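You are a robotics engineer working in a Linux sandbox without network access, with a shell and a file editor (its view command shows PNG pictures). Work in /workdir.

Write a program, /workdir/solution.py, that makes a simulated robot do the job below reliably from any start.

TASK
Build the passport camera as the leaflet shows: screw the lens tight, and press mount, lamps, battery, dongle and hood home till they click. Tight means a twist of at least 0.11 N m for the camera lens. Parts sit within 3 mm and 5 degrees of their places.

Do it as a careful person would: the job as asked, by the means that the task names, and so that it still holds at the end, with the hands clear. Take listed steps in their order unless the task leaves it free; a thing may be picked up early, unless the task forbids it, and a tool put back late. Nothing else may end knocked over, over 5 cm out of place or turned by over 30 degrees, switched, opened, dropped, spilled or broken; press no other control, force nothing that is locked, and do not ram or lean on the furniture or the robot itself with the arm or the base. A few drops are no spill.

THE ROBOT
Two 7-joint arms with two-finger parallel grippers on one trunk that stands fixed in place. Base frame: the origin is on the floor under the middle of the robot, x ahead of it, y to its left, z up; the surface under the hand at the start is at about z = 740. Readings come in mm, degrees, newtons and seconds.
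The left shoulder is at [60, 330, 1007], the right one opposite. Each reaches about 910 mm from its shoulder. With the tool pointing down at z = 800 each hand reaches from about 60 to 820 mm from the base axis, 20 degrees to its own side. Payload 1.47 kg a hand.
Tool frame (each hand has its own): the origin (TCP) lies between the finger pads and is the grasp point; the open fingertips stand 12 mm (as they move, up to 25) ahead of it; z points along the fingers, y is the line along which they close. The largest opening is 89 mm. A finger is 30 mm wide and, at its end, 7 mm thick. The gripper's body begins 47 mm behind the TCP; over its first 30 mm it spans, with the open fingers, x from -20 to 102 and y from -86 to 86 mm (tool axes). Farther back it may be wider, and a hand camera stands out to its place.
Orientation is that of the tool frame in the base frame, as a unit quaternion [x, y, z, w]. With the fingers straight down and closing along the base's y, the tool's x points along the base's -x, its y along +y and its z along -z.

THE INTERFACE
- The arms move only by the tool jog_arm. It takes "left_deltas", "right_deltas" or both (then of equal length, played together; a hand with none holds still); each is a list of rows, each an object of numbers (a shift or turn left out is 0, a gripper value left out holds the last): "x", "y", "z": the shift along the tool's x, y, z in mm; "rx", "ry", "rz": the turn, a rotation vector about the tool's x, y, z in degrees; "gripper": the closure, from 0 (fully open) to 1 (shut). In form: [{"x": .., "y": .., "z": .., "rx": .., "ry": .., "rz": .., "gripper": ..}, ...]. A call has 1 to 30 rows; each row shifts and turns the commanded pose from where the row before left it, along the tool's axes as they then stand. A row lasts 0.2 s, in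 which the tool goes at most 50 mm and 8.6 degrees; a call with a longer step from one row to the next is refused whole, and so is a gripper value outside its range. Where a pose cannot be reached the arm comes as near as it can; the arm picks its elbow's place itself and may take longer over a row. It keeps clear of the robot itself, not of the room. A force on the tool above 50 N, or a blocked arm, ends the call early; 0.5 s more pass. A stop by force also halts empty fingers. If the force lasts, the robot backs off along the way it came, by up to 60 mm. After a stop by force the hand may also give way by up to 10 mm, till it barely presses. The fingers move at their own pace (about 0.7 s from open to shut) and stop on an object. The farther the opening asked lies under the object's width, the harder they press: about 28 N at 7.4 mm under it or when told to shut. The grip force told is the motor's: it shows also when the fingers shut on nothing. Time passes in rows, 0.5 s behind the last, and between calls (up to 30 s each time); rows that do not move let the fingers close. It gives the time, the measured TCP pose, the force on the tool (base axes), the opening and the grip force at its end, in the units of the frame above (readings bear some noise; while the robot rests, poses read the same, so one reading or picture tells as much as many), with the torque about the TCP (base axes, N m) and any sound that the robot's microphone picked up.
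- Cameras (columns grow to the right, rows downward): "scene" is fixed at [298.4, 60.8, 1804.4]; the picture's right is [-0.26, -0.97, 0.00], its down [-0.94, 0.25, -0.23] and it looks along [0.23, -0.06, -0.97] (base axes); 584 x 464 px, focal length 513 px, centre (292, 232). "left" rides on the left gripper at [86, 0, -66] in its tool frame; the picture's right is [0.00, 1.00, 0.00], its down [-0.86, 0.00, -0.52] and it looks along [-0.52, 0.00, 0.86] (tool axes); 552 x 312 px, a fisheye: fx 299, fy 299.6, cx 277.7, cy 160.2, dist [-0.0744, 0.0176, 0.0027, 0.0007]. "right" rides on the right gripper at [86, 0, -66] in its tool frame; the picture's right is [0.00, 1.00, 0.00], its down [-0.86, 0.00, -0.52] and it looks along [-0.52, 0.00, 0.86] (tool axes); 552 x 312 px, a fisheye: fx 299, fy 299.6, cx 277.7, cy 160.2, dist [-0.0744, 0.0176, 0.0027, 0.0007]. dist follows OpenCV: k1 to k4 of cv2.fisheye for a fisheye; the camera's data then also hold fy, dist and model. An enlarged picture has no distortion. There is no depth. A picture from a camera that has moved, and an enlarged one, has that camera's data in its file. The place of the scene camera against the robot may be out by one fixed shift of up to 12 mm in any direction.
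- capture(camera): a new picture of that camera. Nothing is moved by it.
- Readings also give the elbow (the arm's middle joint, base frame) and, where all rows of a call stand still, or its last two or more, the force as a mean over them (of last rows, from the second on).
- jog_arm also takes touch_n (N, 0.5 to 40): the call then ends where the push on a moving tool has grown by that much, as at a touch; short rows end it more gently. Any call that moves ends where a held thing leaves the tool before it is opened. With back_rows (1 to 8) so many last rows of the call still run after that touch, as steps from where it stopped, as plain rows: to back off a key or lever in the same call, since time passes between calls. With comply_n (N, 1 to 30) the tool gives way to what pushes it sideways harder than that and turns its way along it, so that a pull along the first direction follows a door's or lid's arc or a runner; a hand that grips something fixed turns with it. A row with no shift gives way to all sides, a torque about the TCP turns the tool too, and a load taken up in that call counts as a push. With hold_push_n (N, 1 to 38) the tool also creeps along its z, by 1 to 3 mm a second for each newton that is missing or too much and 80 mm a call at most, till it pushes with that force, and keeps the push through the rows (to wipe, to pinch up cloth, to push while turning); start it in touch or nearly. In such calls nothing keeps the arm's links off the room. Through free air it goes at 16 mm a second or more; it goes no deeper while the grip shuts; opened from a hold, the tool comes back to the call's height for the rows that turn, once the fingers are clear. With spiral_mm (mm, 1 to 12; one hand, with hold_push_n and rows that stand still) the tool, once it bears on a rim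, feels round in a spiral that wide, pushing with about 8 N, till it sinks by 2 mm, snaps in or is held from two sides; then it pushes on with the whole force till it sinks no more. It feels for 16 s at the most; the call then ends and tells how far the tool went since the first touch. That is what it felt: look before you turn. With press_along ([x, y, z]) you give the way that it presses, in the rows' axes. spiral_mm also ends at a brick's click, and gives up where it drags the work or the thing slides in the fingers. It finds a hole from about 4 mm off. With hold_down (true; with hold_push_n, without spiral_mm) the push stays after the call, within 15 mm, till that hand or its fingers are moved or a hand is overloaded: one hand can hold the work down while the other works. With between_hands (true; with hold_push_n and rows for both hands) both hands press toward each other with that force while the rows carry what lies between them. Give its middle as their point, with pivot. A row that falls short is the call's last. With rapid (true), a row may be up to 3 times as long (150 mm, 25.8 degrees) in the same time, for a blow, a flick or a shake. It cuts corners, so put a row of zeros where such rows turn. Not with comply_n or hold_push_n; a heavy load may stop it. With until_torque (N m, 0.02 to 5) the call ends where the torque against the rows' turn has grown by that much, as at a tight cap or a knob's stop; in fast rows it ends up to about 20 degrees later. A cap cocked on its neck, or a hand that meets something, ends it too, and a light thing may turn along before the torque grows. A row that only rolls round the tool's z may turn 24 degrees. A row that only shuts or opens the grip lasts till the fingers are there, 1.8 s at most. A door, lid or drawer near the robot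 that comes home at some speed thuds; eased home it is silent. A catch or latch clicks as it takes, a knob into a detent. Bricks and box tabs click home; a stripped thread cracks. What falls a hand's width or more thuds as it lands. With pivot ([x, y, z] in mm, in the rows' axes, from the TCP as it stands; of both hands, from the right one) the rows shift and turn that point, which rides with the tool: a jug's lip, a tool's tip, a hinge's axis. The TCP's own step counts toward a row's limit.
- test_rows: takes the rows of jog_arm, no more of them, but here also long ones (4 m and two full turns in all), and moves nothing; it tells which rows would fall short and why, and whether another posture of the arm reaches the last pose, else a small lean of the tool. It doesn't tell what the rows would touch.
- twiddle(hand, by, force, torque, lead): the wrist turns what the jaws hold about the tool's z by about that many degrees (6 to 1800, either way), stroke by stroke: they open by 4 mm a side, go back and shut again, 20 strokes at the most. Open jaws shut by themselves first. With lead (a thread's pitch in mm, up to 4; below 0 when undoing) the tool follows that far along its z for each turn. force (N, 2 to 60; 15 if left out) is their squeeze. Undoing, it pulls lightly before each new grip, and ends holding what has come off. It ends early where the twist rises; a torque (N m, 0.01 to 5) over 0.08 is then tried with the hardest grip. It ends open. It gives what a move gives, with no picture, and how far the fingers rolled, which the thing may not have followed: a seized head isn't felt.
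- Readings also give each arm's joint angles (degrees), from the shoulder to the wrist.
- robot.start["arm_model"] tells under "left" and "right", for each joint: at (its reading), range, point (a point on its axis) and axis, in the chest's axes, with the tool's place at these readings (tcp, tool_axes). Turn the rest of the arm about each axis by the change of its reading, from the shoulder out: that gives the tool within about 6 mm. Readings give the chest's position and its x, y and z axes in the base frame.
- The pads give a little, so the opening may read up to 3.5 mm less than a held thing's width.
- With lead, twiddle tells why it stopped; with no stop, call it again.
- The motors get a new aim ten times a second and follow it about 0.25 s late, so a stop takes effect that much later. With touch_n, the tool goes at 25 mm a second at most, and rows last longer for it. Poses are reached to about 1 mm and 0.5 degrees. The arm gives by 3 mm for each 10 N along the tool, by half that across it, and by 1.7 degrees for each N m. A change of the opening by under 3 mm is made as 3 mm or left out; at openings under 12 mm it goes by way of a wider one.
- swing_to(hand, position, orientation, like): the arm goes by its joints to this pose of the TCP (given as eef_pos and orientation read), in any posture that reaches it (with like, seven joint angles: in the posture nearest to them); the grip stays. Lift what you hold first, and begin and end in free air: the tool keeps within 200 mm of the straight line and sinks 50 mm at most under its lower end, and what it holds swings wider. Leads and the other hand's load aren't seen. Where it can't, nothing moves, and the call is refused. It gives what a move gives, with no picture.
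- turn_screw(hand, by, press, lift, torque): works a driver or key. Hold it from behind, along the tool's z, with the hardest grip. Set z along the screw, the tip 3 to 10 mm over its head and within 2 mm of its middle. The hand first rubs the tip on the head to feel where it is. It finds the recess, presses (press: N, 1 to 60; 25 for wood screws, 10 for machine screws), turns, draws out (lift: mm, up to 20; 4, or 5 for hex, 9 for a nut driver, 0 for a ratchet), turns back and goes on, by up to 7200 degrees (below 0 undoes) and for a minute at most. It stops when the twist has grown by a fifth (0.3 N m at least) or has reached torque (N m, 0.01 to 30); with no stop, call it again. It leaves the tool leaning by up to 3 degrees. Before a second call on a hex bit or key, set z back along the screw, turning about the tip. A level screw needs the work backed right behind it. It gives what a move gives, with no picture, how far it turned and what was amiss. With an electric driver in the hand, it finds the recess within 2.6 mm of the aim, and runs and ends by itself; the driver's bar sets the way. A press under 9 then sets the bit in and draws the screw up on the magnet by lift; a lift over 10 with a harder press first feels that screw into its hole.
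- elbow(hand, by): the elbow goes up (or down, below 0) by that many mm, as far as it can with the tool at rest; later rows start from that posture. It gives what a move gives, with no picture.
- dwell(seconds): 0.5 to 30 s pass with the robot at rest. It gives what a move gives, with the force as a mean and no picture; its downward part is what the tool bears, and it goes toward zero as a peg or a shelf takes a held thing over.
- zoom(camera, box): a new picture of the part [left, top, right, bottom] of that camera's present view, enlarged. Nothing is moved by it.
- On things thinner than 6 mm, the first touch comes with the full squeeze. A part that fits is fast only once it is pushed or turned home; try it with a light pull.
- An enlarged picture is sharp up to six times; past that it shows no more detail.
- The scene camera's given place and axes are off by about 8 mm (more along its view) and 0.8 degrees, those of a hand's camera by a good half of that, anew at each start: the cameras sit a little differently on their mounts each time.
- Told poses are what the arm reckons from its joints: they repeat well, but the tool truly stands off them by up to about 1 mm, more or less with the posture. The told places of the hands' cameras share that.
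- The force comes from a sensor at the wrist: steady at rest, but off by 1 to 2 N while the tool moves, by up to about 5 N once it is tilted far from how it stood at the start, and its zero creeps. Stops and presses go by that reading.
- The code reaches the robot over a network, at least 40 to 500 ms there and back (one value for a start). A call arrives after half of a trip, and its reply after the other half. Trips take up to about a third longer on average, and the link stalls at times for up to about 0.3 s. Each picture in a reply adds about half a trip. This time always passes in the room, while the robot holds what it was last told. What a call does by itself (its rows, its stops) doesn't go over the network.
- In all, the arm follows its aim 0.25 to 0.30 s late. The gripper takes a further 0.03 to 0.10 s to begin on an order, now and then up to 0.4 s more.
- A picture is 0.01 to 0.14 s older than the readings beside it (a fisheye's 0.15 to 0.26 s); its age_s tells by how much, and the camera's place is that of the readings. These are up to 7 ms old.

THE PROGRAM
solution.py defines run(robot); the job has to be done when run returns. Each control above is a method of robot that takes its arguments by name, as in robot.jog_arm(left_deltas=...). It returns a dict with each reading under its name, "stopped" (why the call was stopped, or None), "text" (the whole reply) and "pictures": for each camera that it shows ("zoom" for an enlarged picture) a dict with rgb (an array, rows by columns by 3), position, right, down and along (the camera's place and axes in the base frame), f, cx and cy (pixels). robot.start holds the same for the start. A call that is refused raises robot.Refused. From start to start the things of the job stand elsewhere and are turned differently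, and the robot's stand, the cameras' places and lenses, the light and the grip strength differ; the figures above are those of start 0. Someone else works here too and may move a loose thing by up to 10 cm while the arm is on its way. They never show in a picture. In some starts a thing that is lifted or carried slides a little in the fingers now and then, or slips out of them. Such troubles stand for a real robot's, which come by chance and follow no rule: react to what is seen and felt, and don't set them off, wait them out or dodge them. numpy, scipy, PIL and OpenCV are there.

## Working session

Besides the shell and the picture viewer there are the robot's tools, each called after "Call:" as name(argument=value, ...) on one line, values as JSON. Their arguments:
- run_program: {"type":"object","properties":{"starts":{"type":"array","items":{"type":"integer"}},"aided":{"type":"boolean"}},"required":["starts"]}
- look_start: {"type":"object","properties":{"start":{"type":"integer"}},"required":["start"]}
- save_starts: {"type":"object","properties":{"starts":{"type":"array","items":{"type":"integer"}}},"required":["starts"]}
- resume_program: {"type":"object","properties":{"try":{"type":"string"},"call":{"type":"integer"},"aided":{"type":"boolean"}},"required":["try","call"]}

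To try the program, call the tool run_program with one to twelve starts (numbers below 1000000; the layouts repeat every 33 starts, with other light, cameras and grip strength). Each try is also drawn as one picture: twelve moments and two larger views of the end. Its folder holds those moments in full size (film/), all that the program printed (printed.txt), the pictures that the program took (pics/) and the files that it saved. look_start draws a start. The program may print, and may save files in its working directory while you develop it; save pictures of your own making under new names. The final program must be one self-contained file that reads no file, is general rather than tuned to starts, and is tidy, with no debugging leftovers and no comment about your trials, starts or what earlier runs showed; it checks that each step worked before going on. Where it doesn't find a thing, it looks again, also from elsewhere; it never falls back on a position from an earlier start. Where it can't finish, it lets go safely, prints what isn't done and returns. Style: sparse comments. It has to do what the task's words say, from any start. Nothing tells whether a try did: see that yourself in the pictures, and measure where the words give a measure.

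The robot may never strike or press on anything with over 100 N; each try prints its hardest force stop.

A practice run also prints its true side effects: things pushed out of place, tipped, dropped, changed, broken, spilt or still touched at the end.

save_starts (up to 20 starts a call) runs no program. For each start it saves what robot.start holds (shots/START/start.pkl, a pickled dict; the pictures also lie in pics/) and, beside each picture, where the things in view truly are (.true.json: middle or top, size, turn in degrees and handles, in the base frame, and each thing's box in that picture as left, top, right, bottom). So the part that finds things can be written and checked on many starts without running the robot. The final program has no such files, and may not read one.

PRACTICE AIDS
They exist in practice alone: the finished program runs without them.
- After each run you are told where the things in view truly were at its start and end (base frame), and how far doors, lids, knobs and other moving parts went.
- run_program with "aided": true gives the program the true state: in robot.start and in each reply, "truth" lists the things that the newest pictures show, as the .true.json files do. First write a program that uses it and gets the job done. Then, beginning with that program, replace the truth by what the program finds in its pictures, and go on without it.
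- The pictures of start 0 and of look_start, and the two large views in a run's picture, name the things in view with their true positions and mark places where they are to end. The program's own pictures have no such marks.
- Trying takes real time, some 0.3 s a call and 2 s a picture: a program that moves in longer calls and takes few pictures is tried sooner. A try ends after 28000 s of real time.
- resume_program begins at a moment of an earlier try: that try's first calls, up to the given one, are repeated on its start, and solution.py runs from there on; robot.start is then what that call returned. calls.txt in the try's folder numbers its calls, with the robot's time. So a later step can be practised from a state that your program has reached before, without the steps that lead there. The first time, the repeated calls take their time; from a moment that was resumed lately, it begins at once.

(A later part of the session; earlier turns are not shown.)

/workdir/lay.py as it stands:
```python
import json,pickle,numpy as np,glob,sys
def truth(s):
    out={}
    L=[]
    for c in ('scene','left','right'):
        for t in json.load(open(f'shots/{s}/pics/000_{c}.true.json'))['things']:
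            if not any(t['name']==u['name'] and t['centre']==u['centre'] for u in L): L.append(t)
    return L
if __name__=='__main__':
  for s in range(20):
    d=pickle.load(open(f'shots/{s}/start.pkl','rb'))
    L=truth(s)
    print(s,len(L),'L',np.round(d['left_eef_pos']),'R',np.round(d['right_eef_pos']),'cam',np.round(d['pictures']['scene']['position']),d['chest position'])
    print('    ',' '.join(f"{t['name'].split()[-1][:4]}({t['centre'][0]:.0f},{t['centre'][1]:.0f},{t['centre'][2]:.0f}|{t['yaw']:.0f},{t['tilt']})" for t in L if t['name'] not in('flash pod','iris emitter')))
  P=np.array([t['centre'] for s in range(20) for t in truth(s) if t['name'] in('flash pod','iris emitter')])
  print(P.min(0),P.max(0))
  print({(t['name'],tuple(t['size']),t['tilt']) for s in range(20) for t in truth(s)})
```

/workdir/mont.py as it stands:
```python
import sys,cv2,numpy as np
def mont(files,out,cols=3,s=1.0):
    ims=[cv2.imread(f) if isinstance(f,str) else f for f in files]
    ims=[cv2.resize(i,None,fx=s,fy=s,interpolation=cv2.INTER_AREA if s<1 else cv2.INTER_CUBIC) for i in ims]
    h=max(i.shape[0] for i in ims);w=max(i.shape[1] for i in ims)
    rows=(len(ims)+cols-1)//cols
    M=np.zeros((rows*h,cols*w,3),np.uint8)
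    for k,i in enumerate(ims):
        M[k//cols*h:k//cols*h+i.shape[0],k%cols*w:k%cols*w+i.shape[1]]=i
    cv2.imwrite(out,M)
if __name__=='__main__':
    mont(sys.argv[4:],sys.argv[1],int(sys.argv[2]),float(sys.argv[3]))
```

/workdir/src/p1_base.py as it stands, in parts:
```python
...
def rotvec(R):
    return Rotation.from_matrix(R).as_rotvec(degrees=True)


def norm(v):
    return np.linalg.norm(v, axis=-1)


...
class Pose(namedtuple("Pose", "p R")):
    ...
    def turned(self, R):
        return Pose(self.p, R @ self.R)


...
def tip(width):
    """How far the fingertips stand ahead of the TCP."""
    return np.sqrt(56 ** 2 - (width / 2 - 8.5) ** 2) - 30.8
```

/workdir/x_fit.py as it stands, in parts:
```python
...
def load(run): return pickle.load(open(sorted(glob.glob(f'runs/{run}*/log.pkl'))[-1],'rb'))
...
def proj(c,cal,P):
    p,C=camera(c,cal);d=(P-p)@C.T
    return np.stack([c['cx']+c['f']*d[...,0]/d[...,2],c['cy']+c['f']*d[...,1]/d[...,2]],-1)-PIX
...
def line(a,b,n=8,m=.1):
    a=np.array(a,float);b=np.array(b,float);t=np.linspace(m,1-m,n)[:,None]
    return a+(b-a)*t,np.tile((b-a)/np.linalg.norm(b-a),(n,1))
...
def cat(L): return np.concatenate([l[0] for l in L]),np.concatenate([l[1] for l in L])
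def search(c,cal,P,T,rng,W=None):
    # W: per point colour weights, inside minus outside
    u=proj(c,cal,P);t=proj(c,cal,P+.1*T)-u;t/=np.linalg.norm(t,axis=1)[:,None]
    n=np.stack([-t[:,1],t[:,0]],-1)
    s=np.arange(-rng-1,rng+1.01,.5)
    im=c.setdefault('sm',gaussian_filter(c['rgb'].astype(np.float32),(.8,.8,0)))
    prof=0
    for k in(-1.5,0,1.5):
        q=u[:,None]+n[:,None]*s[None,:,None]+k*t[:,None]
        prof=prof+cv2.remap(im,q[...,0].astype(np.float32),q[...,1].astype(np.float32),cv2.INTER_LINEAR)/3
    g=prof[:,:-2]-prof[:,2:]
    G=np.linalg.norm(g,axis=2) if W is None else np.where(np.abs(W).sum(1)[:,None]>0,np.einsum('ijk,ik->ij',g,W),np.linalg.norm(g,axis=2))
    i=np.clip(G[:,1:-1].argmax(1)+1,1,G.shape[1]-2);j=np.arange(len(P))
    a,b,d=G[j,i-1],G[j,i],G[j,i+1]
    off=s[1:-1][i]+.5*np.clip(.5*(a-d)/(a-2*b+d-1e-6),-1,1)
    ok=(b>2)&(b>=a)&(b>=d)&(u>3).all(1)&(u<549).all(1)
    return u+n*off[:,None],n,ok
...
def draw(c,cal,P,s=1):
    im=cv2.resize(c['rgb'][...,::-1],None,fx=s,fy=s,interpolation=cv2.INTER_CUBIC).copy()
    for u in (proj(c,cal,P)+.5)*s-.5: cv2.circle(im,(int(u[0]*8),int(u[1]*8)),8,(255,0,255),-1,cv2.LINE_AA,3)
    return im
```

View /workdir/v/a.png

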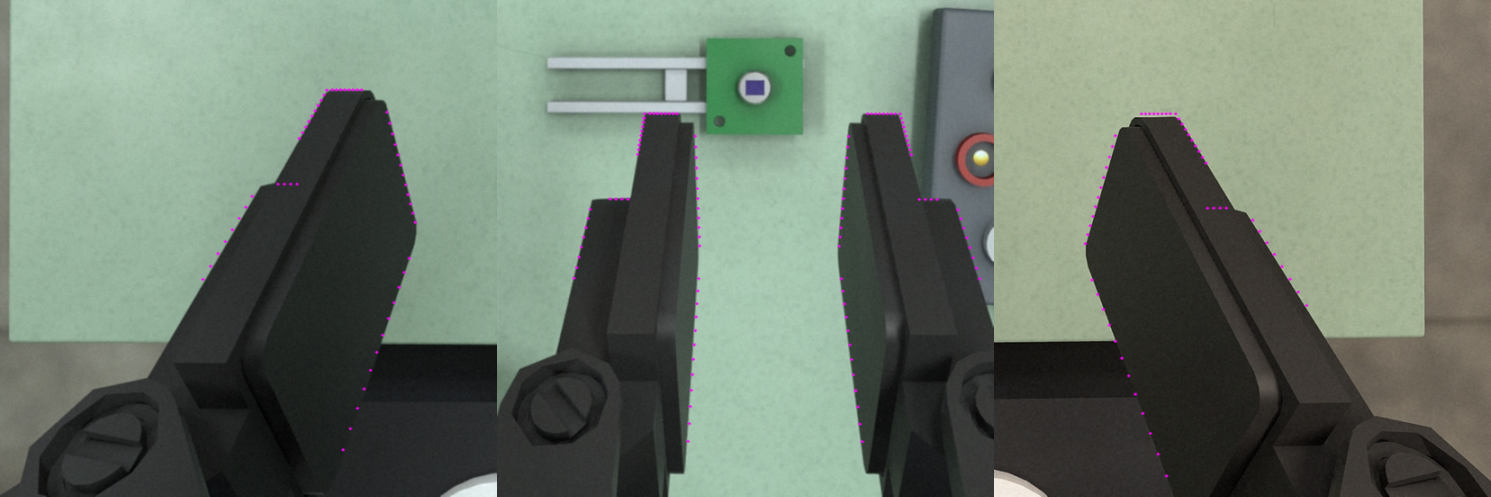

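```bash
cd /workdir && cat > f1.py <<'E'
import sys;sys.path.insert(0,'src')
from p1_base import *
import pickle
from x_fit import search,proj,camera,line,cat,draw
from mont import mont
np.set_printoptions(precision=2,suppress=True,linewidth=200)
V=[]
for s in range(6):
    L=pickle.load(open(f'runs/010_start{s}/log.pkl','rb'))
    for k,idx in enumerate(((2,3,9),(6,7,11))):
        for i in idx: V.append((2*s+k,L[i]))
names='xn yo zt xf zp xs ys zs yi dz dw yo2 yi2 ys2'.split();g0=np.array([15,7,0,-15,-.5,8,13,-11,0.,0,0,0,0,0]);N=len(g0)
sg=np.array([.3,1,.5,.5,1,4,4,4,.01,.5,.5,.5,.5,1])
def model(c,g):
    g=dict(zip(names,g));h=c['hand'];w=c['state'][h+'_width'];T=Pose(np.array(c['state'][h+'_eef_pos']),Rotation.from_quat(c['state'][h+'_orientation']).as_matrix())
    t=tip(w)+g['dz']*(w>50);w=w+g['dw']*(w>50);E=[]
    for s in(1,-1):
        y=lambda a:s*(w/2+a)
        for a,b,n in(((g['xn'],y(2.8),t+g['zt']),(g['xn'],y(6.2),t+g['zt']),10),((g['xn'],y(g['yo']),t-1.5),(g['xn'],y(g['yo']+g['yo2']),t-12),10),
                   ((-12,y(g['yi']),t+g['zp']),(11,y(g['yi']),t+g['zp']),12),((g['xf'],y(g['yi']+g['yi2']),t-(32 if w<50 else 18)),(g['xf'],y(g['yi']),t-5),12),
                   ((g['xs'],y(11),t+g['zs']),(g['xs'],y(12.5),t+g['zs']),4),((g['xs'],y(g['ys']),t+g['zs']-2),(g['xs'],y(g['ys']+g['ys2']),t+g['zs']-20),8)):
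            E.append(line(a,b,n,0) if s>0 else line(b,a,n,0))
    P,D=cat(E);return T(P),D@T.R.T
x0=np.r_[g0,np.zeros(72)];x=x0.copy()
x[N:N+6]=[-3.55,-.3,-4.2,0,0,0]
cal=lambda x,k:x[N+6*k:N+6+6*k]
if __name__=='__main__':
  for it,rng in enumerate((70,50,30,20,12,8,5,4,3,3,2,2)):
    obs=[]
    for k,c in V:
        P,D=model(c,x[:N]);obs.append(search(c,cal(x,k),P,D,rng,np.tile(np.ones(3)/3,(len(P),1))))
    def res(x,M=None):
        return np.concatenate([((proj(c,cal(x,k),model(c,x[:N])[0])-q)*n).sum(1)[ok] for (k,c),(q,n,ok) in zip(V,obs)])
    r=res(x);J=np.zeros((len(r),len(x)));own=np.concatenate([np.full(o[2].sum(),k) for (k,c),o in zip(V,obs)])
    for j in range(N): d=np.zeros(len(x));d[j]=.01;J[:,j]=(res(x+d)-r)/.01
    for j in range(6):
        d=np.zeros(len(x));d[N+j::6]=.01;J[np.arange(len(r)),N+6*own+j]=(res(x+d)-r)/.01
    S=np.r_[sg*(1 if it>2 else .01),np.tile([4,4,4,.4,.4,.4],12)];d=np.zeros(len(x));sc=max(.4,rng/5)
    for _ in range(15):
        w=1/(1+((r+J@d)/sc)**2)/sc**2/4
        d=-np.linalg.solve(J.T@(J*w[:,None])+np.diag(S**-2.),J.T@(w*r)+(x-x0)/S**2)
    x=x+d
  r=res(x);print(len(r),np.median(abs(r)));print(dict(zip(names,x[:N].round(2).tolist())));print(np.c_[x[N:].reshape(-1,6),[np.median(abs(r[own==k])) for k in range(12)],[V[3*k+2][1]['state'][V[3*k+2][1]['hand']+'_width'] for k in range(12)]]);print(x[N:].reshape(-1,6).mean(0))
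  mont([draw(c,cal(x,k),model(c,x[:N])[0]) for k,c in (V[0],V[2],V[10])],'v/a.png',3,.9)
E
time python f1.py
```

```text
2305 0.28940227360261206
{'xn': 15.25, 'yo': 6.95, 'zt': -0.54, 'xf': -15.29, 'zp': 0.58, 'xs': 7.14, 'ys': 13.93, 'zs': -9.45, 'yi': 0.0, 'dz': 0.49, 'dw': -0.06, 'yo2': 0.02, 'yi2': 0.02, 'ys2': 0.08}
[[-3.12 -0.74 -1.05 -0.12 -0.   -0.25  0.46 22.8 ]
 [ 2.82  0.36  4.01 -0.44 -0.26  0.13  0.25 21.9 ]
 [ 3.41  4.32  2.13 -0.6   0.47  0.1   0.27 21.9 ]
 [ 0.13 -4.18  0.96  0.13 -0.53 -0.5   0.17 21.9 ]
 [ 4.76 -0.11  1.99 -0.41 -0.05 -0.16  0.29 22.1 ]
 [ 0.91  2.72  3.29  0.11 -0.04 -0.13  0.28 22.4 ]
 [ 4.1  -1.22  5.5   0.25 -0.24 -0.08  0.48 22.1 ]
 [ 8.16  2.55 10.02  0.15  0.15 -0.53  0.22 21.6 ]
 [ 1.41  1.21  0.91  0.14  0.04 -0.69  0.32 22.  ]
 [-2.4   3.14 -2.98 -0.23  0.29  0.52  0.24 22.  ]
 [-1.29  0.54 -1.47  0.63  0.28 -0.06  0.35 21.6 ]
 [ 2.99  4.33 -0.15  0.38  0.06  0.13  0.4  22.4 ]]
[ 1.82  1.08  1.93 -0.    0.01 -0.13]
real	0m7.694s
user	0m8.460s
sys	0m0.836s
```

```bash
cd /workdir && sed -e "s/S=np.r_\[sg\*(1 if it>2 else .01),np.tile(\[4,4,4,.4,.4,.4\],12)\]/S=np.r_[sg*(1 if it>2 else .01),[.02,.3,.02,.1,.1,.4],np.tile([4,4,4,.4,.4,.4],11)]/" -e "s/^x0=np.r_\[g0,np.zeros(72)\];x=x0.copy()/x0=np.r_[g0,-3.55,-.3,-3.9,-.1,.1,0,np.zeros(66)];x=x0.copy()/" -e "s/sg=np.array(\[.3,1,.5,.5,1,4,4,4,.01,.5,.5,.5,.5,1\])/sg=np.array([1,1,1,1,1,4,4,4,1,1,3,.01,.01,.01])/" f1.py > f2.py && python f2.py; python - <<'E'
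import pickle,numpy as np
from scipy.spatial.transform import Rotation as Ro
np.set_printoptions(precision=2,suppress=True)
for s in range(6):
    L=pickle.load(open(f'runs/010_start{s}/log.pkl','rb'))
    for c in (L[8],L[10]):
        h=c['hand'];R=Ro.from_quat(c['state'][h+'_orientation']).as_matrix();print(s,h,R.T@(np.array(c['position'])-c['state'][h+'_eef_pos']),R.T@c['along'],c['f'],c['fy'],c['cx'],c['cy'],c['dist'])
E
```

```text
2345 0.3346801055211099
{'xn': 14.93, 'yo': 7.33, 'zt': -0.83, 'xf': -16.35, 'zp': 0.4, 'xs': 6.66, 'ys': 14.49, 'zs': -9.98, 'yi': 0.26, 'dz': 0.04, 'dw': 1.52, 'yo2': 0.0, 'yi2': 0.0, 'ys2': 0.0}
[[-3.54 -0.51 -3.9  -0.16 -0.14 -0.2   0.36 22.8 ]
 [ 1.68  0.54  2.08 -0.41 -0.86  0.43  0.5  21.9 ]
 [ 3.47  4.22 -0.5  -0.37  0.47  0.1   0.27 21.9 ]
 [ 0.04 -4.41 -1.7   0.31 -0.57 -0.49  0.17 21.9 ]
 [ 4.61  0.43 -0.96 -0.62 -0.15 -0.12  0.31 22.1 ]
 [ 1.2   3.06  0.51  0.05  0.08 -0.16  0.24 22.4 ]
 [ 3.88 -0.81  2.68  0.11 -0.37 -0.05  0.53 22.1 ]
 [ 8.22  3.23  7.25 -0.13  0.11 -0.51  0.33 21.6 ]
 [ 1.67  0.98 -1.62  0.34  0.18 -0.61  0.33 22.  ]
 [-2.91  3.26 -4.77 -0.15  0.08  0.82  0.47 22.  ]
 [-1.44  1.25 -4.52  0.35  0.24 -0.04  0.4  21.6 ]
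 [ 2.75  4.4  -2.92  0.49 -0.06  0.14  0.37 22.4 ]]
[ 1.64  1.3  -0.7  -0.01 -0.08 -0.06]
0 left [ 86.12  -0.97 -66.58] [-0.52 -0.    0.86] 299.0 299.6 277.7 160.2 [-0.07  0.02  0.    0.  ]
0 right [ 86.18  -0.2  -66.08] [-0.52 -0.    0.86] 299.0 299.6 277.7 160.2 [-0.07  0.02  0.    0.  ]
1 left [ 85.76  -0.13 -67.14] [-0.52 -0.    0.86] 299.0 299.6 277.7 160.2 [-0.07  0.02  0.    0.  ]
1 right [ 86.25  -0.34 -65.81] [-0.52 -0.    0.86] 299.0 299.6 277.7 160.2 [-0.07  0.02  0.    0.  ]
2 left [ 85.71  -0.13 -67.06] [-0.52  0.    0.86] 299.0 299.6 277.7 160.2 [-0.07  0.02  0.    0.  ]
2 right [ 86.51  -0.23 -66.44] [-0.52 -0.    0.86] 299.0 299.6 277.7 160.2 [-0.07  0.02  0.    0.  ]
3 left [ 86.01  -0.53 -66.77] [-0.52 -0.    0.86] 299.0 299.6 277.7 160.2 [-0.07  0.02  0.    0.  ]
3 right [ 86.38  -0.7  -65.84] [-0.52  0.    0.86] 299.0 299.6 277.7 160.2 [-0.07  0.02  0.    0.  ]
4 left [ 86.18  -0.38 -67.45] [-0.52 -0.    0.86] 299.0 299.6 277.7 160.2 [-0.07  0.02  0.    0.  ]
4 right [ 85.94  -0.04 -66.05] [-0.51 -0.    0.86] 299.0 299.6 277.7 160.2 [-0.07  0.02  0.    0.  ]
5 left [ 85.94  -0.28 -67.24] [-0.52 -0.    0.86] 299.0 299.6 277.7 160.2 [-0.07  0.02  0.    0.  ]
5 right [ 86.92  -0.49 -65.76] [-0.52 -0.    0.86] 299.0 299.6 277.7 160.2 [-0.07  0.02  0.    0.  ]
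```

```bash
cd /workdir && python - <<'E'
import pickle,numpy as np
from scipy.spatial.transform import Rotation as Ro
np.set_printoptions(precision=2,suppress=True,linewidth=200)
L=pickle.load(open(f'runs/010_start0/log.pkl','rb'))
for c in L:
    h=c['hand'];R=Ro.from_quat(c['state'][h+'_orientation']).as_matrix();print(h,c['state']['time_s'],c['state'][h+'_eef_pos'],c['state'][h+'_width'],c['position'],R.T@(np.array(c['position'])-c['state'][h+'_eef_pos']),c.get('age_s'),c['right'])
print(L[1].keys())
for run in ('005','007'):
  import glob
  L=pickle.load(open(glob.glob(f'runs/{run}*/log.pkl')[0],'rb'))
  for h in('left','right'):
    A=np.array([Ro.from_quat(c['state'][h+'_orientation']).as_matrix().T@(np.array(c['position'])-c['state'][h+'_eef_pos']) for c in L if c['hand']==h])
    if len(A):print(run,h,len(A),A.mean(0),A.std(0))
E
```

```text
left 12.0 [390.1, 230.1, 1079.8] 88.8 [ 429.4  230.2 1181.8] [ 86.34  -0.28 -67.03] 0.191 [-0. -1. -0.]
left 12.0 [390.1, 230.1, 1079.8] 88.8 [ 429.4  230.2 1181.8] [ 86.34  -0.28 -67.03] 0.18 [-0. -1. -0.]
left 12.0 [390.1, 230.1, 1079.8] 88.8 [ 429.4  230.2 1181.8] [ 86.34  -0.28 -67.03] 0.17 [-0. -1. -0.]
left 12.0 [390.1, 230.1, 1079.8] 88.8 [ 429.4  230.2 1181.8] [ 86.34  -0.28 -67.03] 0.18 [-0. -1. -0.]
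right 12.0 [390.1, -230.2, 1080.3] 88.8 [ 430.5 -229.8 1181.3] [ 86.48  -0.57 -65.99] 0.156 [-0. -1. -0.]
right 12.0 [390.1, -230.2, 1080.3] 88.8 [ 430.5 -229.8 1181.3] [ 86.48  -0.57 -65.99] 0.166 [-0. -1. -0.]
right 12.0 [390.1, -230.2, 1080.3] 88.8 [ 430.5 -229.8 1181.3] [ 86.48  -0.57 -65.99] 0.179 [-0. -1. -0.]
right 12.0 [390.1, -230.2, 1080.3] 88.8 [ 430.5 -229.8 1181.3] [ 86.48  -0.57 -65.99] 0.185 [-0. -1. -0.]
left 19.0 [660.2, 229.4, 1080.3] 22.8 [ 699.8  230.2 1181.7] [ 86.12  -0.97 -66.58] 0.183 [ 0. -1. -0.]
left 19.0 [660.2, 229.4, 1080.3] 22.8 [ 699.6  229.8 1181.7] [ 85.95  -0.57 -66.68] 0.199 [-0. -1. -0.]
right 19.0 [660.5, -229.3, 1079.9] 21.9 [ 700.4 -229.1 1180.9] [ 86.18  -0.2  -66.08] 0.159 [-0. -1. -0.]
right 19.0 [660.5, -229.3, 1079.9] 21.9 [ 700.4 -229.1 1180.9] [ 86.18  -0.2  -66.08] 0.182 [-0. -1. -0.]
dict_keys(['position', 'right', 'down', 'along', 'f', 'cx', 'cy', 'age_s', 'rgb', 'tag', 'hand', 'box', 'state'])
005 left 20 [ 86.09  -0.33 -67.21] [0.49 0.43 0.45]
005 right 10 [ 86.77  -0.56 -65.87] [0.36 0.4  0.3 ]
007 left 8 [ 86.1   -0.29 -66.94] [0.25 0.22 0.19]
007 right 4 [ 86.55  -0.58 -65.81] [0.19 0.21 0.31]
```

```bash
cd /workdir && python - <<'E'
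s=open('f2.py').read()
s=s.replace("T=Pose(np.array(c['state'][h+'_eef_pos']),Rotation.from_quat(c['state'][h+'_orientation']).as_matrix())","T=tool(c)")
s=s.replace("def model(c,g):","""from x_base import CAM_R
def tool(c):
    if 'T' not in c:
        R=Rotation.from_matrix(np.array([c['right'],c['down'],c['along']]).T@CAM_R).as_matrix();c['T']=Pose(c['position']-R@([86.1,-.35,-67.1] if c['hand']=='left' else [86.55,-.55,-65.85]),R)
    return c['T']
def model(c,g):""")
open('f2.py','w').write(s)
E
python f2.py
```

```text
2524 0.1668668057013042
{'xn': 15.29, 'yo': 7.26, 'zt': -1.8, 'xf': -15.76, 'zp': -0.6, 'xs': 7.08, 'ys': 14.36, 'zs': -10.87, 'yi': 0.21, 'dz': -0.07, 'dw': 1.01, 'yo2': 0.0, 'yi2': -0.0, 'ys2': 0.01}
[[-3.55 -0.56 -3.9  -0.17  0.09  0.13  0.25 22.8 ]
 [ 3.6   1.22  1.53 -0.48 -0.06 -0.05  0.13 21.9 ]
 [ 3.43  3.79 -0.69 -0.04  0.44  0.    0.11 21.9 ]
 [ 0.27 -3.44 -2.38 -0.02 -0.54 -0.56  0.08 21.9 ]
 [ 4.85  0.86 -1.86 -0.61 -0.18 -0.44  0.22 22.1 ]
 [ 1.42  3.53 -0.   -0.19  0.12 -0.15  0.17 22.4 ]
 [ 3.47 -0.1   2.08 -0.12 -0.5   0.04  0.37 22.1 ]
 [ 7.13  2.88  6.63  0.26 -0.38 -0.35  0.23 21.6 ]
 [ 0.75  2.72 -2.49 -0.41 -0.09 -0.44  0.2  22.  ]
 [-1.79  3.62 -5.42 -0.15  0.4   0.42  0.12 22.  ]
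 [-2.23  1.86 -4.98  0.29 -0.14 -0.02  0.16 21.6 ]
 [ 4.    5.57 -3.59  0.15  0.5   0.05  0.2  22.4 ]]
[ 1.78  1.83 -1.26 -0.13 -0.03 -0.11]
```

```bash
cd /workdir && cat > src/p2_shapes.py <<'E'


# ---------------------------------------------------------------- shapes

# Colours as they look once the table is balanced to the first one.
COLOURS = {
    "table": [(150, 180, 150), (95, 118, 97), (185, 212, 185)],
    "white": [(225, 220, 212), (160, 158, 152)],
    "grey": [(98, 100, 106), (62, 64, 68)],
    "black": [(28, 29, 29)],
    "green": [(55, 130, 65), (25, 70, 32)],
    "blue": [(75, 110, 170), (28, 52, 92)],
    "navy": [(28, 34, 72)],
    "teal": [(70, 175, 160)],
    "yellow": [(220, 190, 70), (135, 120, 35)],
    "orange": [(215, 105, 50), (125, 50, 15)],
    "red": [(190, 40, 35), (120, 25, 20)],
    "purple": [(125, 75, 170), (60, 35, 85)],
}
# What a face may look like, and the colour that its edges are sought by.
LOOKS = {name: ((name,), shades[0]) for name, shades in COLOURS.items()}
LOOKS.update(
    black=(("black", "navy"), (28, 29, 29)),
    glass=(("navy", "blue"), (28, 34, 72)),
    label=(("yellow", "white"), (220, 190, 70)),
    hole=(("black", "navy", "grey", "table", "white"), (20, 30, 30)),
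    wall=((), (105, 105, 108)),
    steel=(("white", "grey", "black"), None),
    mirror=((), None),
    finger=((), (28, 29, 29)),
)


def ring(r, z, x=0.0, y=0.0, n=40):
    a = np.linspace(0, 2 * np.pi, n, endpoint=False)
    return np.c_[x + r * np.cos(a), y + r * np.sin(a), np.full(n, z)]


def slab(hx, hy, z, x=0.0, y=0.0, r=0.0):
    a = np.radians(np.repeat([0, 90, 180, 270], 4) + np.tile([0, 30, 60, 90], 4))
    sx, sy = np.repeat([1, -1, -1, 1], 4), np.repeat([1, 1, -1, -1], 4)
    return np.c_[x + sx * (hx - r) + r * np.cos(a), y + sy * (hy - r) + r * np.sin(a), np.full(16, z)]


def solid(look, *outlines):
    return look, np.vstack(outlines)


def drum(look, r, z0, z1, x=0.0, y=0.0):
    return solid(look, ring(r, z0, x, y), ring(r, z1, x, y))


def block(look, hx, hy, z0, z1, x=0.0, y=0.0, r=0.0):
    steps = [(r * (1 - np.sin(a)), r * (1 - np.cos(a))) for a in np.radians([0, 30, 60, 90] if r else [0])]
    return solid(look, *[slab(hx - i, hy - i, z, x, y, r - i) for i, d in steps for z in (z0 + d, z1 - d)])


def pin_holes(z):
    return [solid("hole", ring(3.1, z, 19 * s, 19 * s)) for s in (1, -1)]


def lamp(colour, side=5.0, neck=14.5, top=22.0, r=9.4):
    dome = [ring(r * np.cos(a), neck + (top - neck) * np.sin(a)) for a in np.radians(np.arange(0, 90, 12))]
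    return [drum("mirror", r, 0, side), solid(colour, ring(r, side), *dome)]


def socket(colour, x, y):
    return [drum("wall" if colour == "white" else "mirror", 13.55, 26, 32, x, y),
            solid(colour, ring(13.55, 32, x, y)), solid("wall", ring(9.7, 32, x, y))]


def recess(x, y, outer, inner, z):
    return [block("wall", *outer, 26, z, x, y), solid("white", slab(*outer, z, x, y)),
            solid("wall", slab(*inner, z, x, y))]


CENTRE = (-30.0, 0.0)
BAY = (88.0, 30.0)
PORT = (88.0, -45.0)
SOCKETS = [(CENTRE[0] + 60 * np.cos(k * np.pi / 4), 60 * np.sin(k * np.pi / 4)) for k in range(8)]

# Convex pieces, listed from the bottom up in each thing's own frame.
SHAPES = {
    "housing": [block("grey", 115, 77.5, 0, 26, r=2)]
    + [piece for k, xy in enumerate(SOCKETS) for piece in socket("white" if k % 4 else "red", *xy)]
    + recess(*BAY, (20.6, 29.6), (17.6, 26.6), 33) + recess(*PORT, (11.45, 7.7), (6.35, 2.6), 35),
    "board": [block("green", 26, 26, 0, 4), *pin_holes(4), drum("green", 8, 4, 11.5),
              solid("white", ring(7.7, 11.5)), solid("purple", slab(5, 4, 11.5))],
    "mount": [block("blue", 26, 26, 0, 8), *pin_holes(8), drum("blue", 16, 8, 14),
              solid("white", ring(16, 14)), solid("wall", ring(12.45, 14))],
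    "filter": [drum("yellow", 12, 0, 10), solid("teal", ring(9.3, 10))],
    "pod": lamp("white"),
    "emitter": lamp("red"),
    "dongle": [block("steel", 6, 2.25, 0, 10), block("purple", 9.5, 6, 10, 44, r=2.5)],
    "battery": [block("black", 17, 26, 0, 22, r=2.5), solid("label", slab(14, 17, 22))],
    "lens": [drum("black", 21, 0, 14), drum("mirror", 21.4, 14, 24), drum("black", 21, 24, 36),
             drum("black", 17.5, 36, 44), solid("glass", ring(14.4, 44))],
    "hood": [drum("orange", 21, 0, 10), solid("orange", ring(21, 9), ring(26, 13), ring(26, 24)),
             solid("mirror", ring(23.3, 24))],
}


def finger_shape(width):
    t = tip(width)
    return [piece for s in (1, -1) for piece in (
        block("finger", 16.5, 4.5, t - 48, t + 1, y=s * (width / 2 + 4.3)),
        block("finger", 9, 4.5, t - 48, t - 9, y=s * (width / 2 + 11)),
        block("finger", 19, 22, -70, t - 42, y=s * (width / 2 + 22)))]
E
cat > src/p3_vision.py <<'E'


# ---------------------------------------------------------------- vision

def tone(rgb):
    rgb = np.asarray(rgb, np.float32) + 12
    logs = np.log(rgb)
    return np.stack([(logs[..., 0] - logs[..., 1]) / 0.07, (logs[..., 2] - logs[..., 1]) / 0.07,
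                     np.log(rgb.mean(-1)) / 0.25], -1)


def classify(rgb):
    """For each colour, how likely each pixel is of it."""
    seen = tone(rgb)
    far = {name: np.min([((seen - t) ** 2).sum(-1) for t in tone(shades)], 0) for name, shades in COLOURS.items()}
    least = np.min(list(far.values()), 0)
    odds = {name: np.exp((least - d) / 2) for name, d in far.items()}
    total = sum(odds.values())
    return {name: o / total for name, o in odds.items()}


def white_balance(rgb):
    r, g, b = rgb.reshape(-1, 3).astype(float).T
    greenish = (g > r) & (g > b) & (g > 0.6 * np.percentile(g, 80))
    return np.array(COLOURS["table"][0]) / np.median(rgb.reshape(-1, 3)[greenish], 0)


class View:
    """A picture, with the corrected pose of its camera and what the hand hides in it."""

    def __init__(self, shot, offset=None, gain=1.0):
        self.shot = shot
        axes = Rotation.from_matrix(np.array([shot["right"], shot["down"], shot["along"]]).T).as_matrix()
        self.told = Pose(np.array(shot["position"], float), axes)
        self.camera = self.told if offset is None else self.told @ offset
        self.rgb = cv2.GaussianBlur(shot["rgb"].astype(np.float32), (0, 0), 0.7) * np.float32(gain)
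        self.size = np.array(self.rgb.shape[1::-1])
        self.tool = None
        self.front = []
        self.classes = {}

    def project(self, points, camera=None):
        camera, shot = camera or self.camera, self.shot
        d = (points - camera.p) @ camera.R
        if "dist" in shot:
            r = norm(d[..., :2]) + 1e-9
            t = np.arctan2(r, d[..., 2])
            scale = t * (1 + sum(k * t ** (2 * i + 2) for i, k in enumerate(shot["dist"]))) / r
        else:
            scale = 1 / np.maximum(d[..., 2], 5.0)
        focal = [shot["f"], shot.get("fy", shot["f"])]
        return d[..., :2] * scale[..., None] * focal + [shot["cx"] - 0.5, shot["cy"] - 0.5]

    def px_per_mm(self, point):
        return self.shot["f"] / norm(point - self.camera.p)

    def inside(self, pixels, margin=0):
        return ((pixels >= margin) & (pixels <= self.size - 1 - margin)).all(-1)

    def sample(self, pixels):
        pixels = pixels.astype(np.float32)
        return cv2.remap(self.rgb, pixels[..., 0], pixels[..., 1], cv2.INTER_LINEAR, borderMode=cv2.BORDER_REPLICATE)

    def colours(self, shrink):
        if shrink not in self.classes:
            small = cv2.resize(self.rgb, None, fx=1 / shrink, fy=1 / shrink, interpolation=cv2.INTER_AREA)
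            self.classes[shrink] = classify(small)
        return self.classes[shrink]

    def pieces(self, shape, pose):
        """The pieces of a thing in the base frame, in the order in which they cover each other."""
        placed = [(look, pose(points)) for look, points in shape]
        height = pose.inv()(self.camera.p)[2]
        return placed[::-1] if height < shape[0][1][:, 2].max() else placed

    def paint(self, pieces, size, shrink=1, corner=(0, 0)):
        """Each pixel's piece, counted from 1."""
        canvas = np.zeros(size[::-1], np.uint8)
        for number, (_, points) in enumerate(pieces, 1):
            pixels = np.clip((self.project(points) + 0.5) / shrink - 0.5 - corner, -3000, 3000)
            cv2.fillConvexPoly(canvas, cv2.convexHull(np.rint(pixels * 16).astype(np.int32)), number, shift=4)
        return canvas


def outline(view, shape, pose, behind=(), before=()):
    """Points on the thing's visible edges, their directions and the colour step across them."""
    own = view.pieces(shape, pose)
    pieces = [*behind, *own, *before]
    canvas = view.paint(pieces, tuple(view.size))
    shade = np.array([LOOKS[look][1] or (np.nan,) * 3 for look in ["table"] + [look for look, _ in pieces]], float)
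    found = [np.zeros((0, 9))]
    for number, (_, points) in enumerate(own, len(behind) + 1):
        pixels = view.project(points)
        hull = cv2.convexHull(pixels.astype(np.float32), returnPoints=False)[:, 0]
        a, b = hull, np.roll(hull, -1)
        lengths = norm(pixels[b] - pixels[a])
        ends = np.cumsum(lengths)
        if ends[-1] < 12:
            continue
        along = np.linspace(0, ends[-1], int(np.clip(ends[-1] / 9, 10, 160)), endpoint=False) + 0.5
        i = np.searchsorted(ends, along)
        share = (1 - (ends[i] - along) / lengths[i])[:, None]
        spot = points[a[i]] * (1 - share) + points[b[i]] * share
        way = points[b[i]] - points[a[i]]
        way /= norm(way)[:, None]
        u, n = across(view.project, spot, way)
        keep = view.inside(u, 5)
        spot, way, u, n = spot[keep], way[keep], u[keep], n[keep]
        inner, outer = (canvas[tuple(np.rint(u + s * n).astype(int).T[::-1])] for s in (-2, 2))
        step = shade[inner] - shade[outer]
        keep = (inner == number) & (outer < number) & (norm(step) > 35)
        found.append(np.c_[pose.inv()(spot), way @ pose.R, step][keep])
    found = np.vstack(found)
    return found[:, :3], found[:, 3:6], found[:, 6:] / norm(found[:, 6:])[:, None]


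def across(project, points, ways):
    u = project(points)
    t = project(points + 0.1 * ways) - u
    return u, np.c_[t[:, 1], -t[:, 0]] / (norm(t)[:, None] + 1e-12)


def seek_edges(view, u, n, steps, reach):
    """How far out along n the strongest edge of the wanted colour step lies, and whether there is one."""
    s = np.arange(-reach - 1.5, reach + 1.6, 0.5)
    line = u[:, None] + n[:, None] * s[:, None]
    side = n[:, None, ::-1] * [1, -1]
    profile = sum(view.sample(line + k * side) for k in (-1.5, 0, 1.5)) / 3
    slope = np.einsum("ijk,ik->ij", profile[:, :-2] - profile[:, 2:], steps)
    i, rows = slope[:, 1:-1].argmax(1) + 1, np.arange(len(u))
    a, b, c = (slope[rows, i + k] for k in (-1, 0, 1))
    offset = s[i + 1] + 0.5 * np.clip(0.5 * (a - c) / (a - 2 * b + c - 1e-6), -1, 1)
    return offset, (b > 4) & (b >= a) & (b >= c) & view.inside(u + n * offset[:, None], 2)


def fit_edges(edges, project, spread, reaches):
    """Finds the parameters (zero at the start, likely within spread) that lay a model on the edges seen.

    edges(x) lists (view, points, ways, steps); project(x, view, points) gives pixels.
    Returns the parameters and the share of the model's edge points that then lie on an edge."""
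    spread = np.maximum(spread, 1e-4)
    x, share = np.zeros(len(spread)), 0.0
    for reach in reaches:
        slopes, misses, count = [], [], 0
        for view, points, ways, steps in edges(x):
            if len(points):
                u, n = across(lambda p: project(x, view, p), points, ways)
                offset, ok = seek_edges(view, u, n, steps, reach)
                moved = [((project(x + d, view, points) - u) * n).sum(1) / 0.01 for d in np.eye(len(x)) * 0.01]
                slopes.append(np.transpose(moved)[ok])
                misses.append(offset[ok])
                count += len(points)
        if count < 12:
            return x, 0.0
        J, miss, d = np.vstack(slopes), np.concatenate(misses), np.zeros(len(x))
        for scale in np.geomspace(reach, max(0.5, reach / 6), 12):
            w = 1 / (1 + ((J @ d - miss) / scale) ** 2) ** 2 / (3 * scale) ** 2
            d = np.linalg.solve(J.T @ (J * w[:, None]) + np.diag(spread ** -2.0), J.T @ (w * miss) - x / spread ** 2)
        x, share = x + d, (np.abs(J @ d - miss) < 1.5).sum() / count
    return x, share


def narrowing(reach):
    return [*np.geomspace(max(reach, 4), 3, 5), 2.5]


def fit_pose(view, kind, pose, spread, reach, axes=np.eye(3), behind=(), before=()):
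    """Refines a thing's pose by shifts along and turns about the given axes; reach is in mm."""
    def place(x):
        return pose.moved(axes @ x[:3]).turned(rot(*axes @ x[3:]))

    x, share = fit_edges(lambda x: [(view, *outline(view, SHAPES[kind], place(x), behind, before))],
                         lambda x, v, points: v.project(place(x)(points)),
                         np.array(spread, float), narrowing(reach * view.px_per_mm(pose.p)))
    return place(x), share


def finger_edges(width):
    t, half = tip(width), 0.5075 * width
    lines = [((15.3, 2.6, -0.9), (15.3, 6, -0.9)), ((15.3, 7.1, -1), (15.3, 7.1, -11)),
             ((-12, 0, 0.3), (11, 0, 0.3)), ((-15.7, 0, -25), (-15.7, 0, -4)),
             ((7.1, 14.2, -11), (7.1, 14.2, -29))]
    points, ways = [], []
    for s in (1, -1):
        for line in lines:
            a, b = (np.array(line) + [0, half, t]) * [1, s, 1]
            points.append(np.linspace(a, b, 12))
            ways.append(np.tile(s * (b - a) / norm(b - a), (12, 1)))
    return np.vstack(points), np.vstack(ways), np.full((120, 3), -0.577)


def calibrate(views, widths):
    """The camera's true pose in its told frame, from where the fingers show."""
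    def offset(x):
        return Pose(x[:3], rot(*x[3:]))

    x, share = fit_edges(lambda x: [(v, *finger_edges(w)) for v, w in zip(views, widths)],
                         lambda x, v, points: v.project(v.tool(points), v.told @ offset(x)),
                         np.array([4, 4, 4, 0.4, 0.4, 0.4]), [80, 60, 45, 30, 20, 12, 8, 5, 3, 3])
    return offset(x), share


def match(view, kind, poses, radius):
    """Slides each pose's picture over the view, up to radius mm; gives the best pose and its score."""
    shape, start = SHAPES[kind], poses[0].p
    girth = np.ptp(np.vstack([points for _, points in shape]), axis=0).max()
    shrink = int(np.clip(view.px_per_mm(start) * girth / 45, 1, 8))
    colours, scale = view.colours(shrink), view.px_per_mm(start) / shrink
    size = colours["table"].shape[::-1]
    seen = (view.paint(view.front, size, shrink) == 0).astype(np.float32)
    slide, rim = int(radius * scale) + 1, max(2, int(0.15 * girth * scale))
    main = max(shape, key=lambda piece: cv2.contourArea(cv2.convexHull(np.float32(piece[1][:, ::2]))))[0]
    pad = slide + int(2 * girth * scale) + rim
    maps = {look: np.pad((sum(colours[c] for c in LOOKS[look][0]) - 0.5) * seen, pad)
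            for look in {look for look, _ in shape} if LOOKS[look][0]}
    best = (-np.inf, 0.0, poses[0])
    for pose in poses:
        pieces = view.pieces(shape, pose)
        pixels = view.project(np.vstack([points for _, points in pieces])) / shrink
        low, high = pixels.min(0).astype(int) - rim, pixels.max(0).astype(int) + rim + 1
        x0, y0 = low - slide + pad
        x1, y1 = high + slide + pad
        if min(x0, y0) < 0 or x1 > size[0] + 2 * pad or y1 > size[1] + 2 * pad:
            continue
        canvas = view.paint(pieces, tuple(high - low), shrink, low)
        looks = np.array([""] + [look for look, _ in pieces])[canvas]
        around = (cv2.dilate(canvas, cv2.getStructuringElement(cv2.MORPH_ELLIPSE, (2 * rim + 1,) * 2)) > 0) & (canvas == 0)
        total = -cv2.matchTemplate(np.maximum(maps[main][y0:y1, x0:x1], 0), np.float32(around), cv2.TM_CCORR)
        for look, chance in maps.items():
            total += cv2.matchTemplate(chance[y0:y1, x0:x1], np.float32(looks == look), cv2.TM_CCORR)
        _, top, _, where = cv2.minMaxLoc(total)
        if top > best[0]:
            middle = pose(np.vstack([points for _, points in shape]).mean(0))
            goal = view.project(middle) + (np.array(where) - slide) * shrink
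            best = (top, 2 * top / np.isin(looks, list(maps)).sum(), pose.moved(slide_to(view, middle, goal) - middle))
    return best[2], best[1]


def slide_to(view, point, pixel):
    """The point at the same height that shows at this pixel."""
    for _ in range(6):
        u = view.project(point + np.array([[0, 0, 0], [1, 0, 0], [0, 1, 0]]))
        step = np.linalg.lstsq((u[1:] - u[0]).T, pixel - u[0], rcond=None)[0]
        point = point + np.append(np.clip(step, -150, 150), 0)
    return point
E
cat > build.sh <<'E'
#!/bin/bash
# build.sh [dev file]: concatenates src/p*.py (+ optional dev tail)
cat src/p[0-9]*.py > core.py
if [ -n "$1" ]; then cat core.py "$@" > solution.py; else cp core.py solution.py; fi
E
chmod +x build.sh; cat src/p[0-9]*.py > core.py
cat > dv.py <<'E'
from core import *
import pickle,glob
from mont import mont
from x_base import CAM_R
from lay import truth
np.set_printoptions(precision=2,suppress=True,linewidth=200)
KIND={'camera housing':'housing','sensor board':'board','lens filter':'filter','lens mount':'mount','camera lens':'lens','lens hood':'hood','iris emitter':'emitter','flash pod':'pod','camera battery':'battery','signing dongle':'dongle'}
def load(run): return pickle.load(open(sorted(glob.glob(f'runs/{run}*/log.pkl'))[-1],'rb'))
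MOUNT={'left':Pose(np.array([86.1,-.35,-67.1]),Rotation.from_matrix(CAM_R.T).as_matrix()),'right':Pose(np.array([86.55,-.55,-65.85]),Rotation.from_matrix(CAM_R.T).as_matrix())}
def mk(c,off=None,gain=1.):
    v=View(c,off,gain);h=c['hand'];v.tool=v.told@MOUNT[h].inv();v.w=c['state'][h+'_width'];v.front=[(l,v.tool(p)) for l,p in finger_shape(v.w)];return v
_c={}
def cal010(s,h):
    if (s,h) not in _c:
        L=load(f'010_start{s}');I=(2,3,9) if h=='left' else (6,7,11);V=[mk(L[i]) for i in I]
        off,sh=calibrate(V,[v.w for v in V]);_c[s,h]=off,white_balance(L[8 if h=='left' else 10]['rgb']),sh
    return _c[s,h]
def tpose(t):
    k=KIND[t['name']];c=t['centre']
    if k=='dongle': return Pose(np.array([c[0],c[1],746.]),rot(z=t['yaw'])@rot(x=90))@at(0,0,-22)
    return at(c[0],c[1],t['foot_top_z'][0],t['yaw'])
def show(v,items,s=1):
    im=np.clip(v.shot['rgb'][...,::-1],0,255).astype(np.uint8);im=cv2.resize(im,None,fx=s,fy=s,interpolation=cv2.INTER_CUBIC).copy()
    for P in items:
        for u in (v.project(P)+.5)*s-.5: cv2.circle(im,(int(u[0]*8),int(u[1]*8)),8,(255,0,255),-1,cv2.LINE_AA,3)
    return im
E
cat > t3.py <<'E'
from dv import *
import time
for s in range(6):
    for h in HANDS:
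        o,g,sh=cal010(s,h);print(s,h,o.p,rotvec(o.R),round(sh,2),g)
L=load('005');T=truth(0);ims=[]
for i,k in zip(range(10,30,2),'board filter mount hood lens battery x emitter pod dongle'.split()):
  for j in (i,i+1):
    if k=='x':continue
    c=L[j];o,g,_=cal010(0,c['hand']);v=mk(c,o,g)
    t=min([t for t in T if KIND[t['name']]==k],key=lambda t:norm(v.project(np.array(t['centre']))-276));p0=tpose(t)
    t0=time.time()
    mid=p0([0,0,22 if k=='dongle' else 0])
    ps=[Pose(mid+[3,-4,0],rot(z=y)@p0.R)@at(0,0,-22 if k=='dongle' else 0) for y in (range(3,360,10) if k in('board','mount','battery','dongle') else [0])]
    p,sc=match(v,k,ps,15);t1=time.time()
    q,sh=fit_pose(v,k,p,[3,3,.3,0,0,5 if len(ps)>1 else 0],2.5,behind=v.front[:0],before=v.front)
    print(j,k,c['hand'],p.p-p0.p,round(sc,2),'fit',q.p-p0.p,rotvec(q.R@p0.R.T)[2].round(1),round(sh,2),round(t1-t0,2),round(time.time()-t1,2))
    if j%2 or k=='dongle': ims.append(show(v,[q(outline(v,SHAPES[k],q)[0])])[80:470,80:470])
mont(ims,'v/a.png',5,.75)
E
python t3.py
```

```text
0 left [-3.9  -1.34 -2.88] [ 0.01  0.06 -0.17] 0.64 [1.08 1.1  1.03]
0 right [3.52 0.35 2.53] [0.27 0.1  0.04] 0.64 [0.94 1.02 0.99]
1 left [3.31 3.04 0.27] [-0.1  -0.38 -0.01] 0.64 [0.97 1.08 1.06]
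1 right [ 0.35 -4.12 -1.44] [-0.08  0.5   0.57] 0.64 [1.07 1.21 1.21]
2 left [ 4.82 -0.17 -0.79] [0.32 0.19 0.43] 0.63 [1.03 1.18 1.19]
2 right [1.31 2.72 1.  ] [ 0.01 -0.07  0.14] 0.62 [0.97 1.11 1.1 ]
3 left [ 3.95 -0.86  3.04] [-0.04  0.27 -0.01] 0.6 [0.85 0.98 1.  ]
3 right [7.15 2.28 7.57] [-0.32  0.37  0.35] 0.57 [0.99 1.18 1.23]
4 left [ 0.78  1.85 -1.5 ] [0.21 0.07 0.44] 0.64 [0.91 1.05 1.06]
4 right [-1.89  2.82 -4.44] [-0.02 -0.35 -0.42] 0.64 [0.85 1.   1.03]
5 left [-2.21  1.21 -4.03] [-0.37  0.12  0.01] 0.64 [0.99 1.06 1.06]
5 right [ 3.83  4.86 -2.66] [-0.26 -0.42 -0.06] 0.65 [0.96 1.06 1.05]
10 board left [-0.12  1.22  0.  ] 0.22 fit [-0.79  0.49 -0.04] -0.0 0.58 0.11 0.01
11 board left [-0.57  0.69  0.  ] 0.35 fit [-0.26  0.35 -0.31] 90.1 0.67 0.1 0.01
12 filter left [0.44 0.92 0.  ] 0.63 fit [0.54 0.71 0.1 ] -0.0 0.86 0.01 0.01
13 filter left [0.   1.04 0.  ] 0.67 fit [ 0.21  1.17 -0.04] -0.0 0.89 0.01 0.01
14 mount left [0.83 1.23 0.  ] 0.61 fit [ 0.28  1.19 -0.12] -0.3 0.88 0.09 0.02
15 mount left [0.25 0.95 0.  ] 0.65 fit [ 0.04  0.76 -0.07] 89.6 0.82 0.09 0.02
16 hood left [0.86 1.23 0.  ] 0.61 fit [ 0.8   0.96 -0.14] -0.0 1.0 0.01 0.01
17 hood left [0.67 1.72 0.  ] 0.88 fit [ 0.32  1.22 -0.1 ] 0.0 0.77 0.01 0.01
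18 lens left [0.25 0.85 0.  ] 0.3 fit [ 0.63  0.85 -0.35] -0.0 1.0 0.01 0.01
19 lens left [0.22 0.92 0.  ] 0.41 fit [ 0.1   0.92 -0.32] 0.0 0.95 0.01 0.01
20 battery right [0.96 1.12 0.  ] -0.07 fit [ 0.74  0.7  -0.12] 1.0 0.43 0.06 0.01
21 battery right [ 0.11 -0.08  0.  ] 0.62 fit [ 0.95  0.48 -0.02] 0.4 0.31 0.06 0.01
24 emitter right [0.41 0.86 0.  ] 0.59 fit [0.58 0.97 0.01] -0.0 0.59 0.01 0.01
25 emitter right [0.56 1.12 0.  ] 0.45 fit [0.24 0.9  0.01] -0.0 0.75 0.01 0.01
26 pod right [0.42 0.13 0.  ] -0.26 fit [0.37 0.17 0.01] 0.0 0.47 0.01 0.01
27 pod right [0.36 1.75 0.  ] -0.39 fit [-0.19  0.22  0.  ] -0.0 0.53 0.01 0.01
28 dongle right [1.89 1.45 0.  ] 0.64 fit [ 0.97  0.37 -0.  ] 0.3 0.61 0.06 0.01
29 dongle right [-0.11 -1.63  0.  ] 0.33 fit [-0.47 -1.8   0.01] -4.0 0.43 0.06 0.01
```

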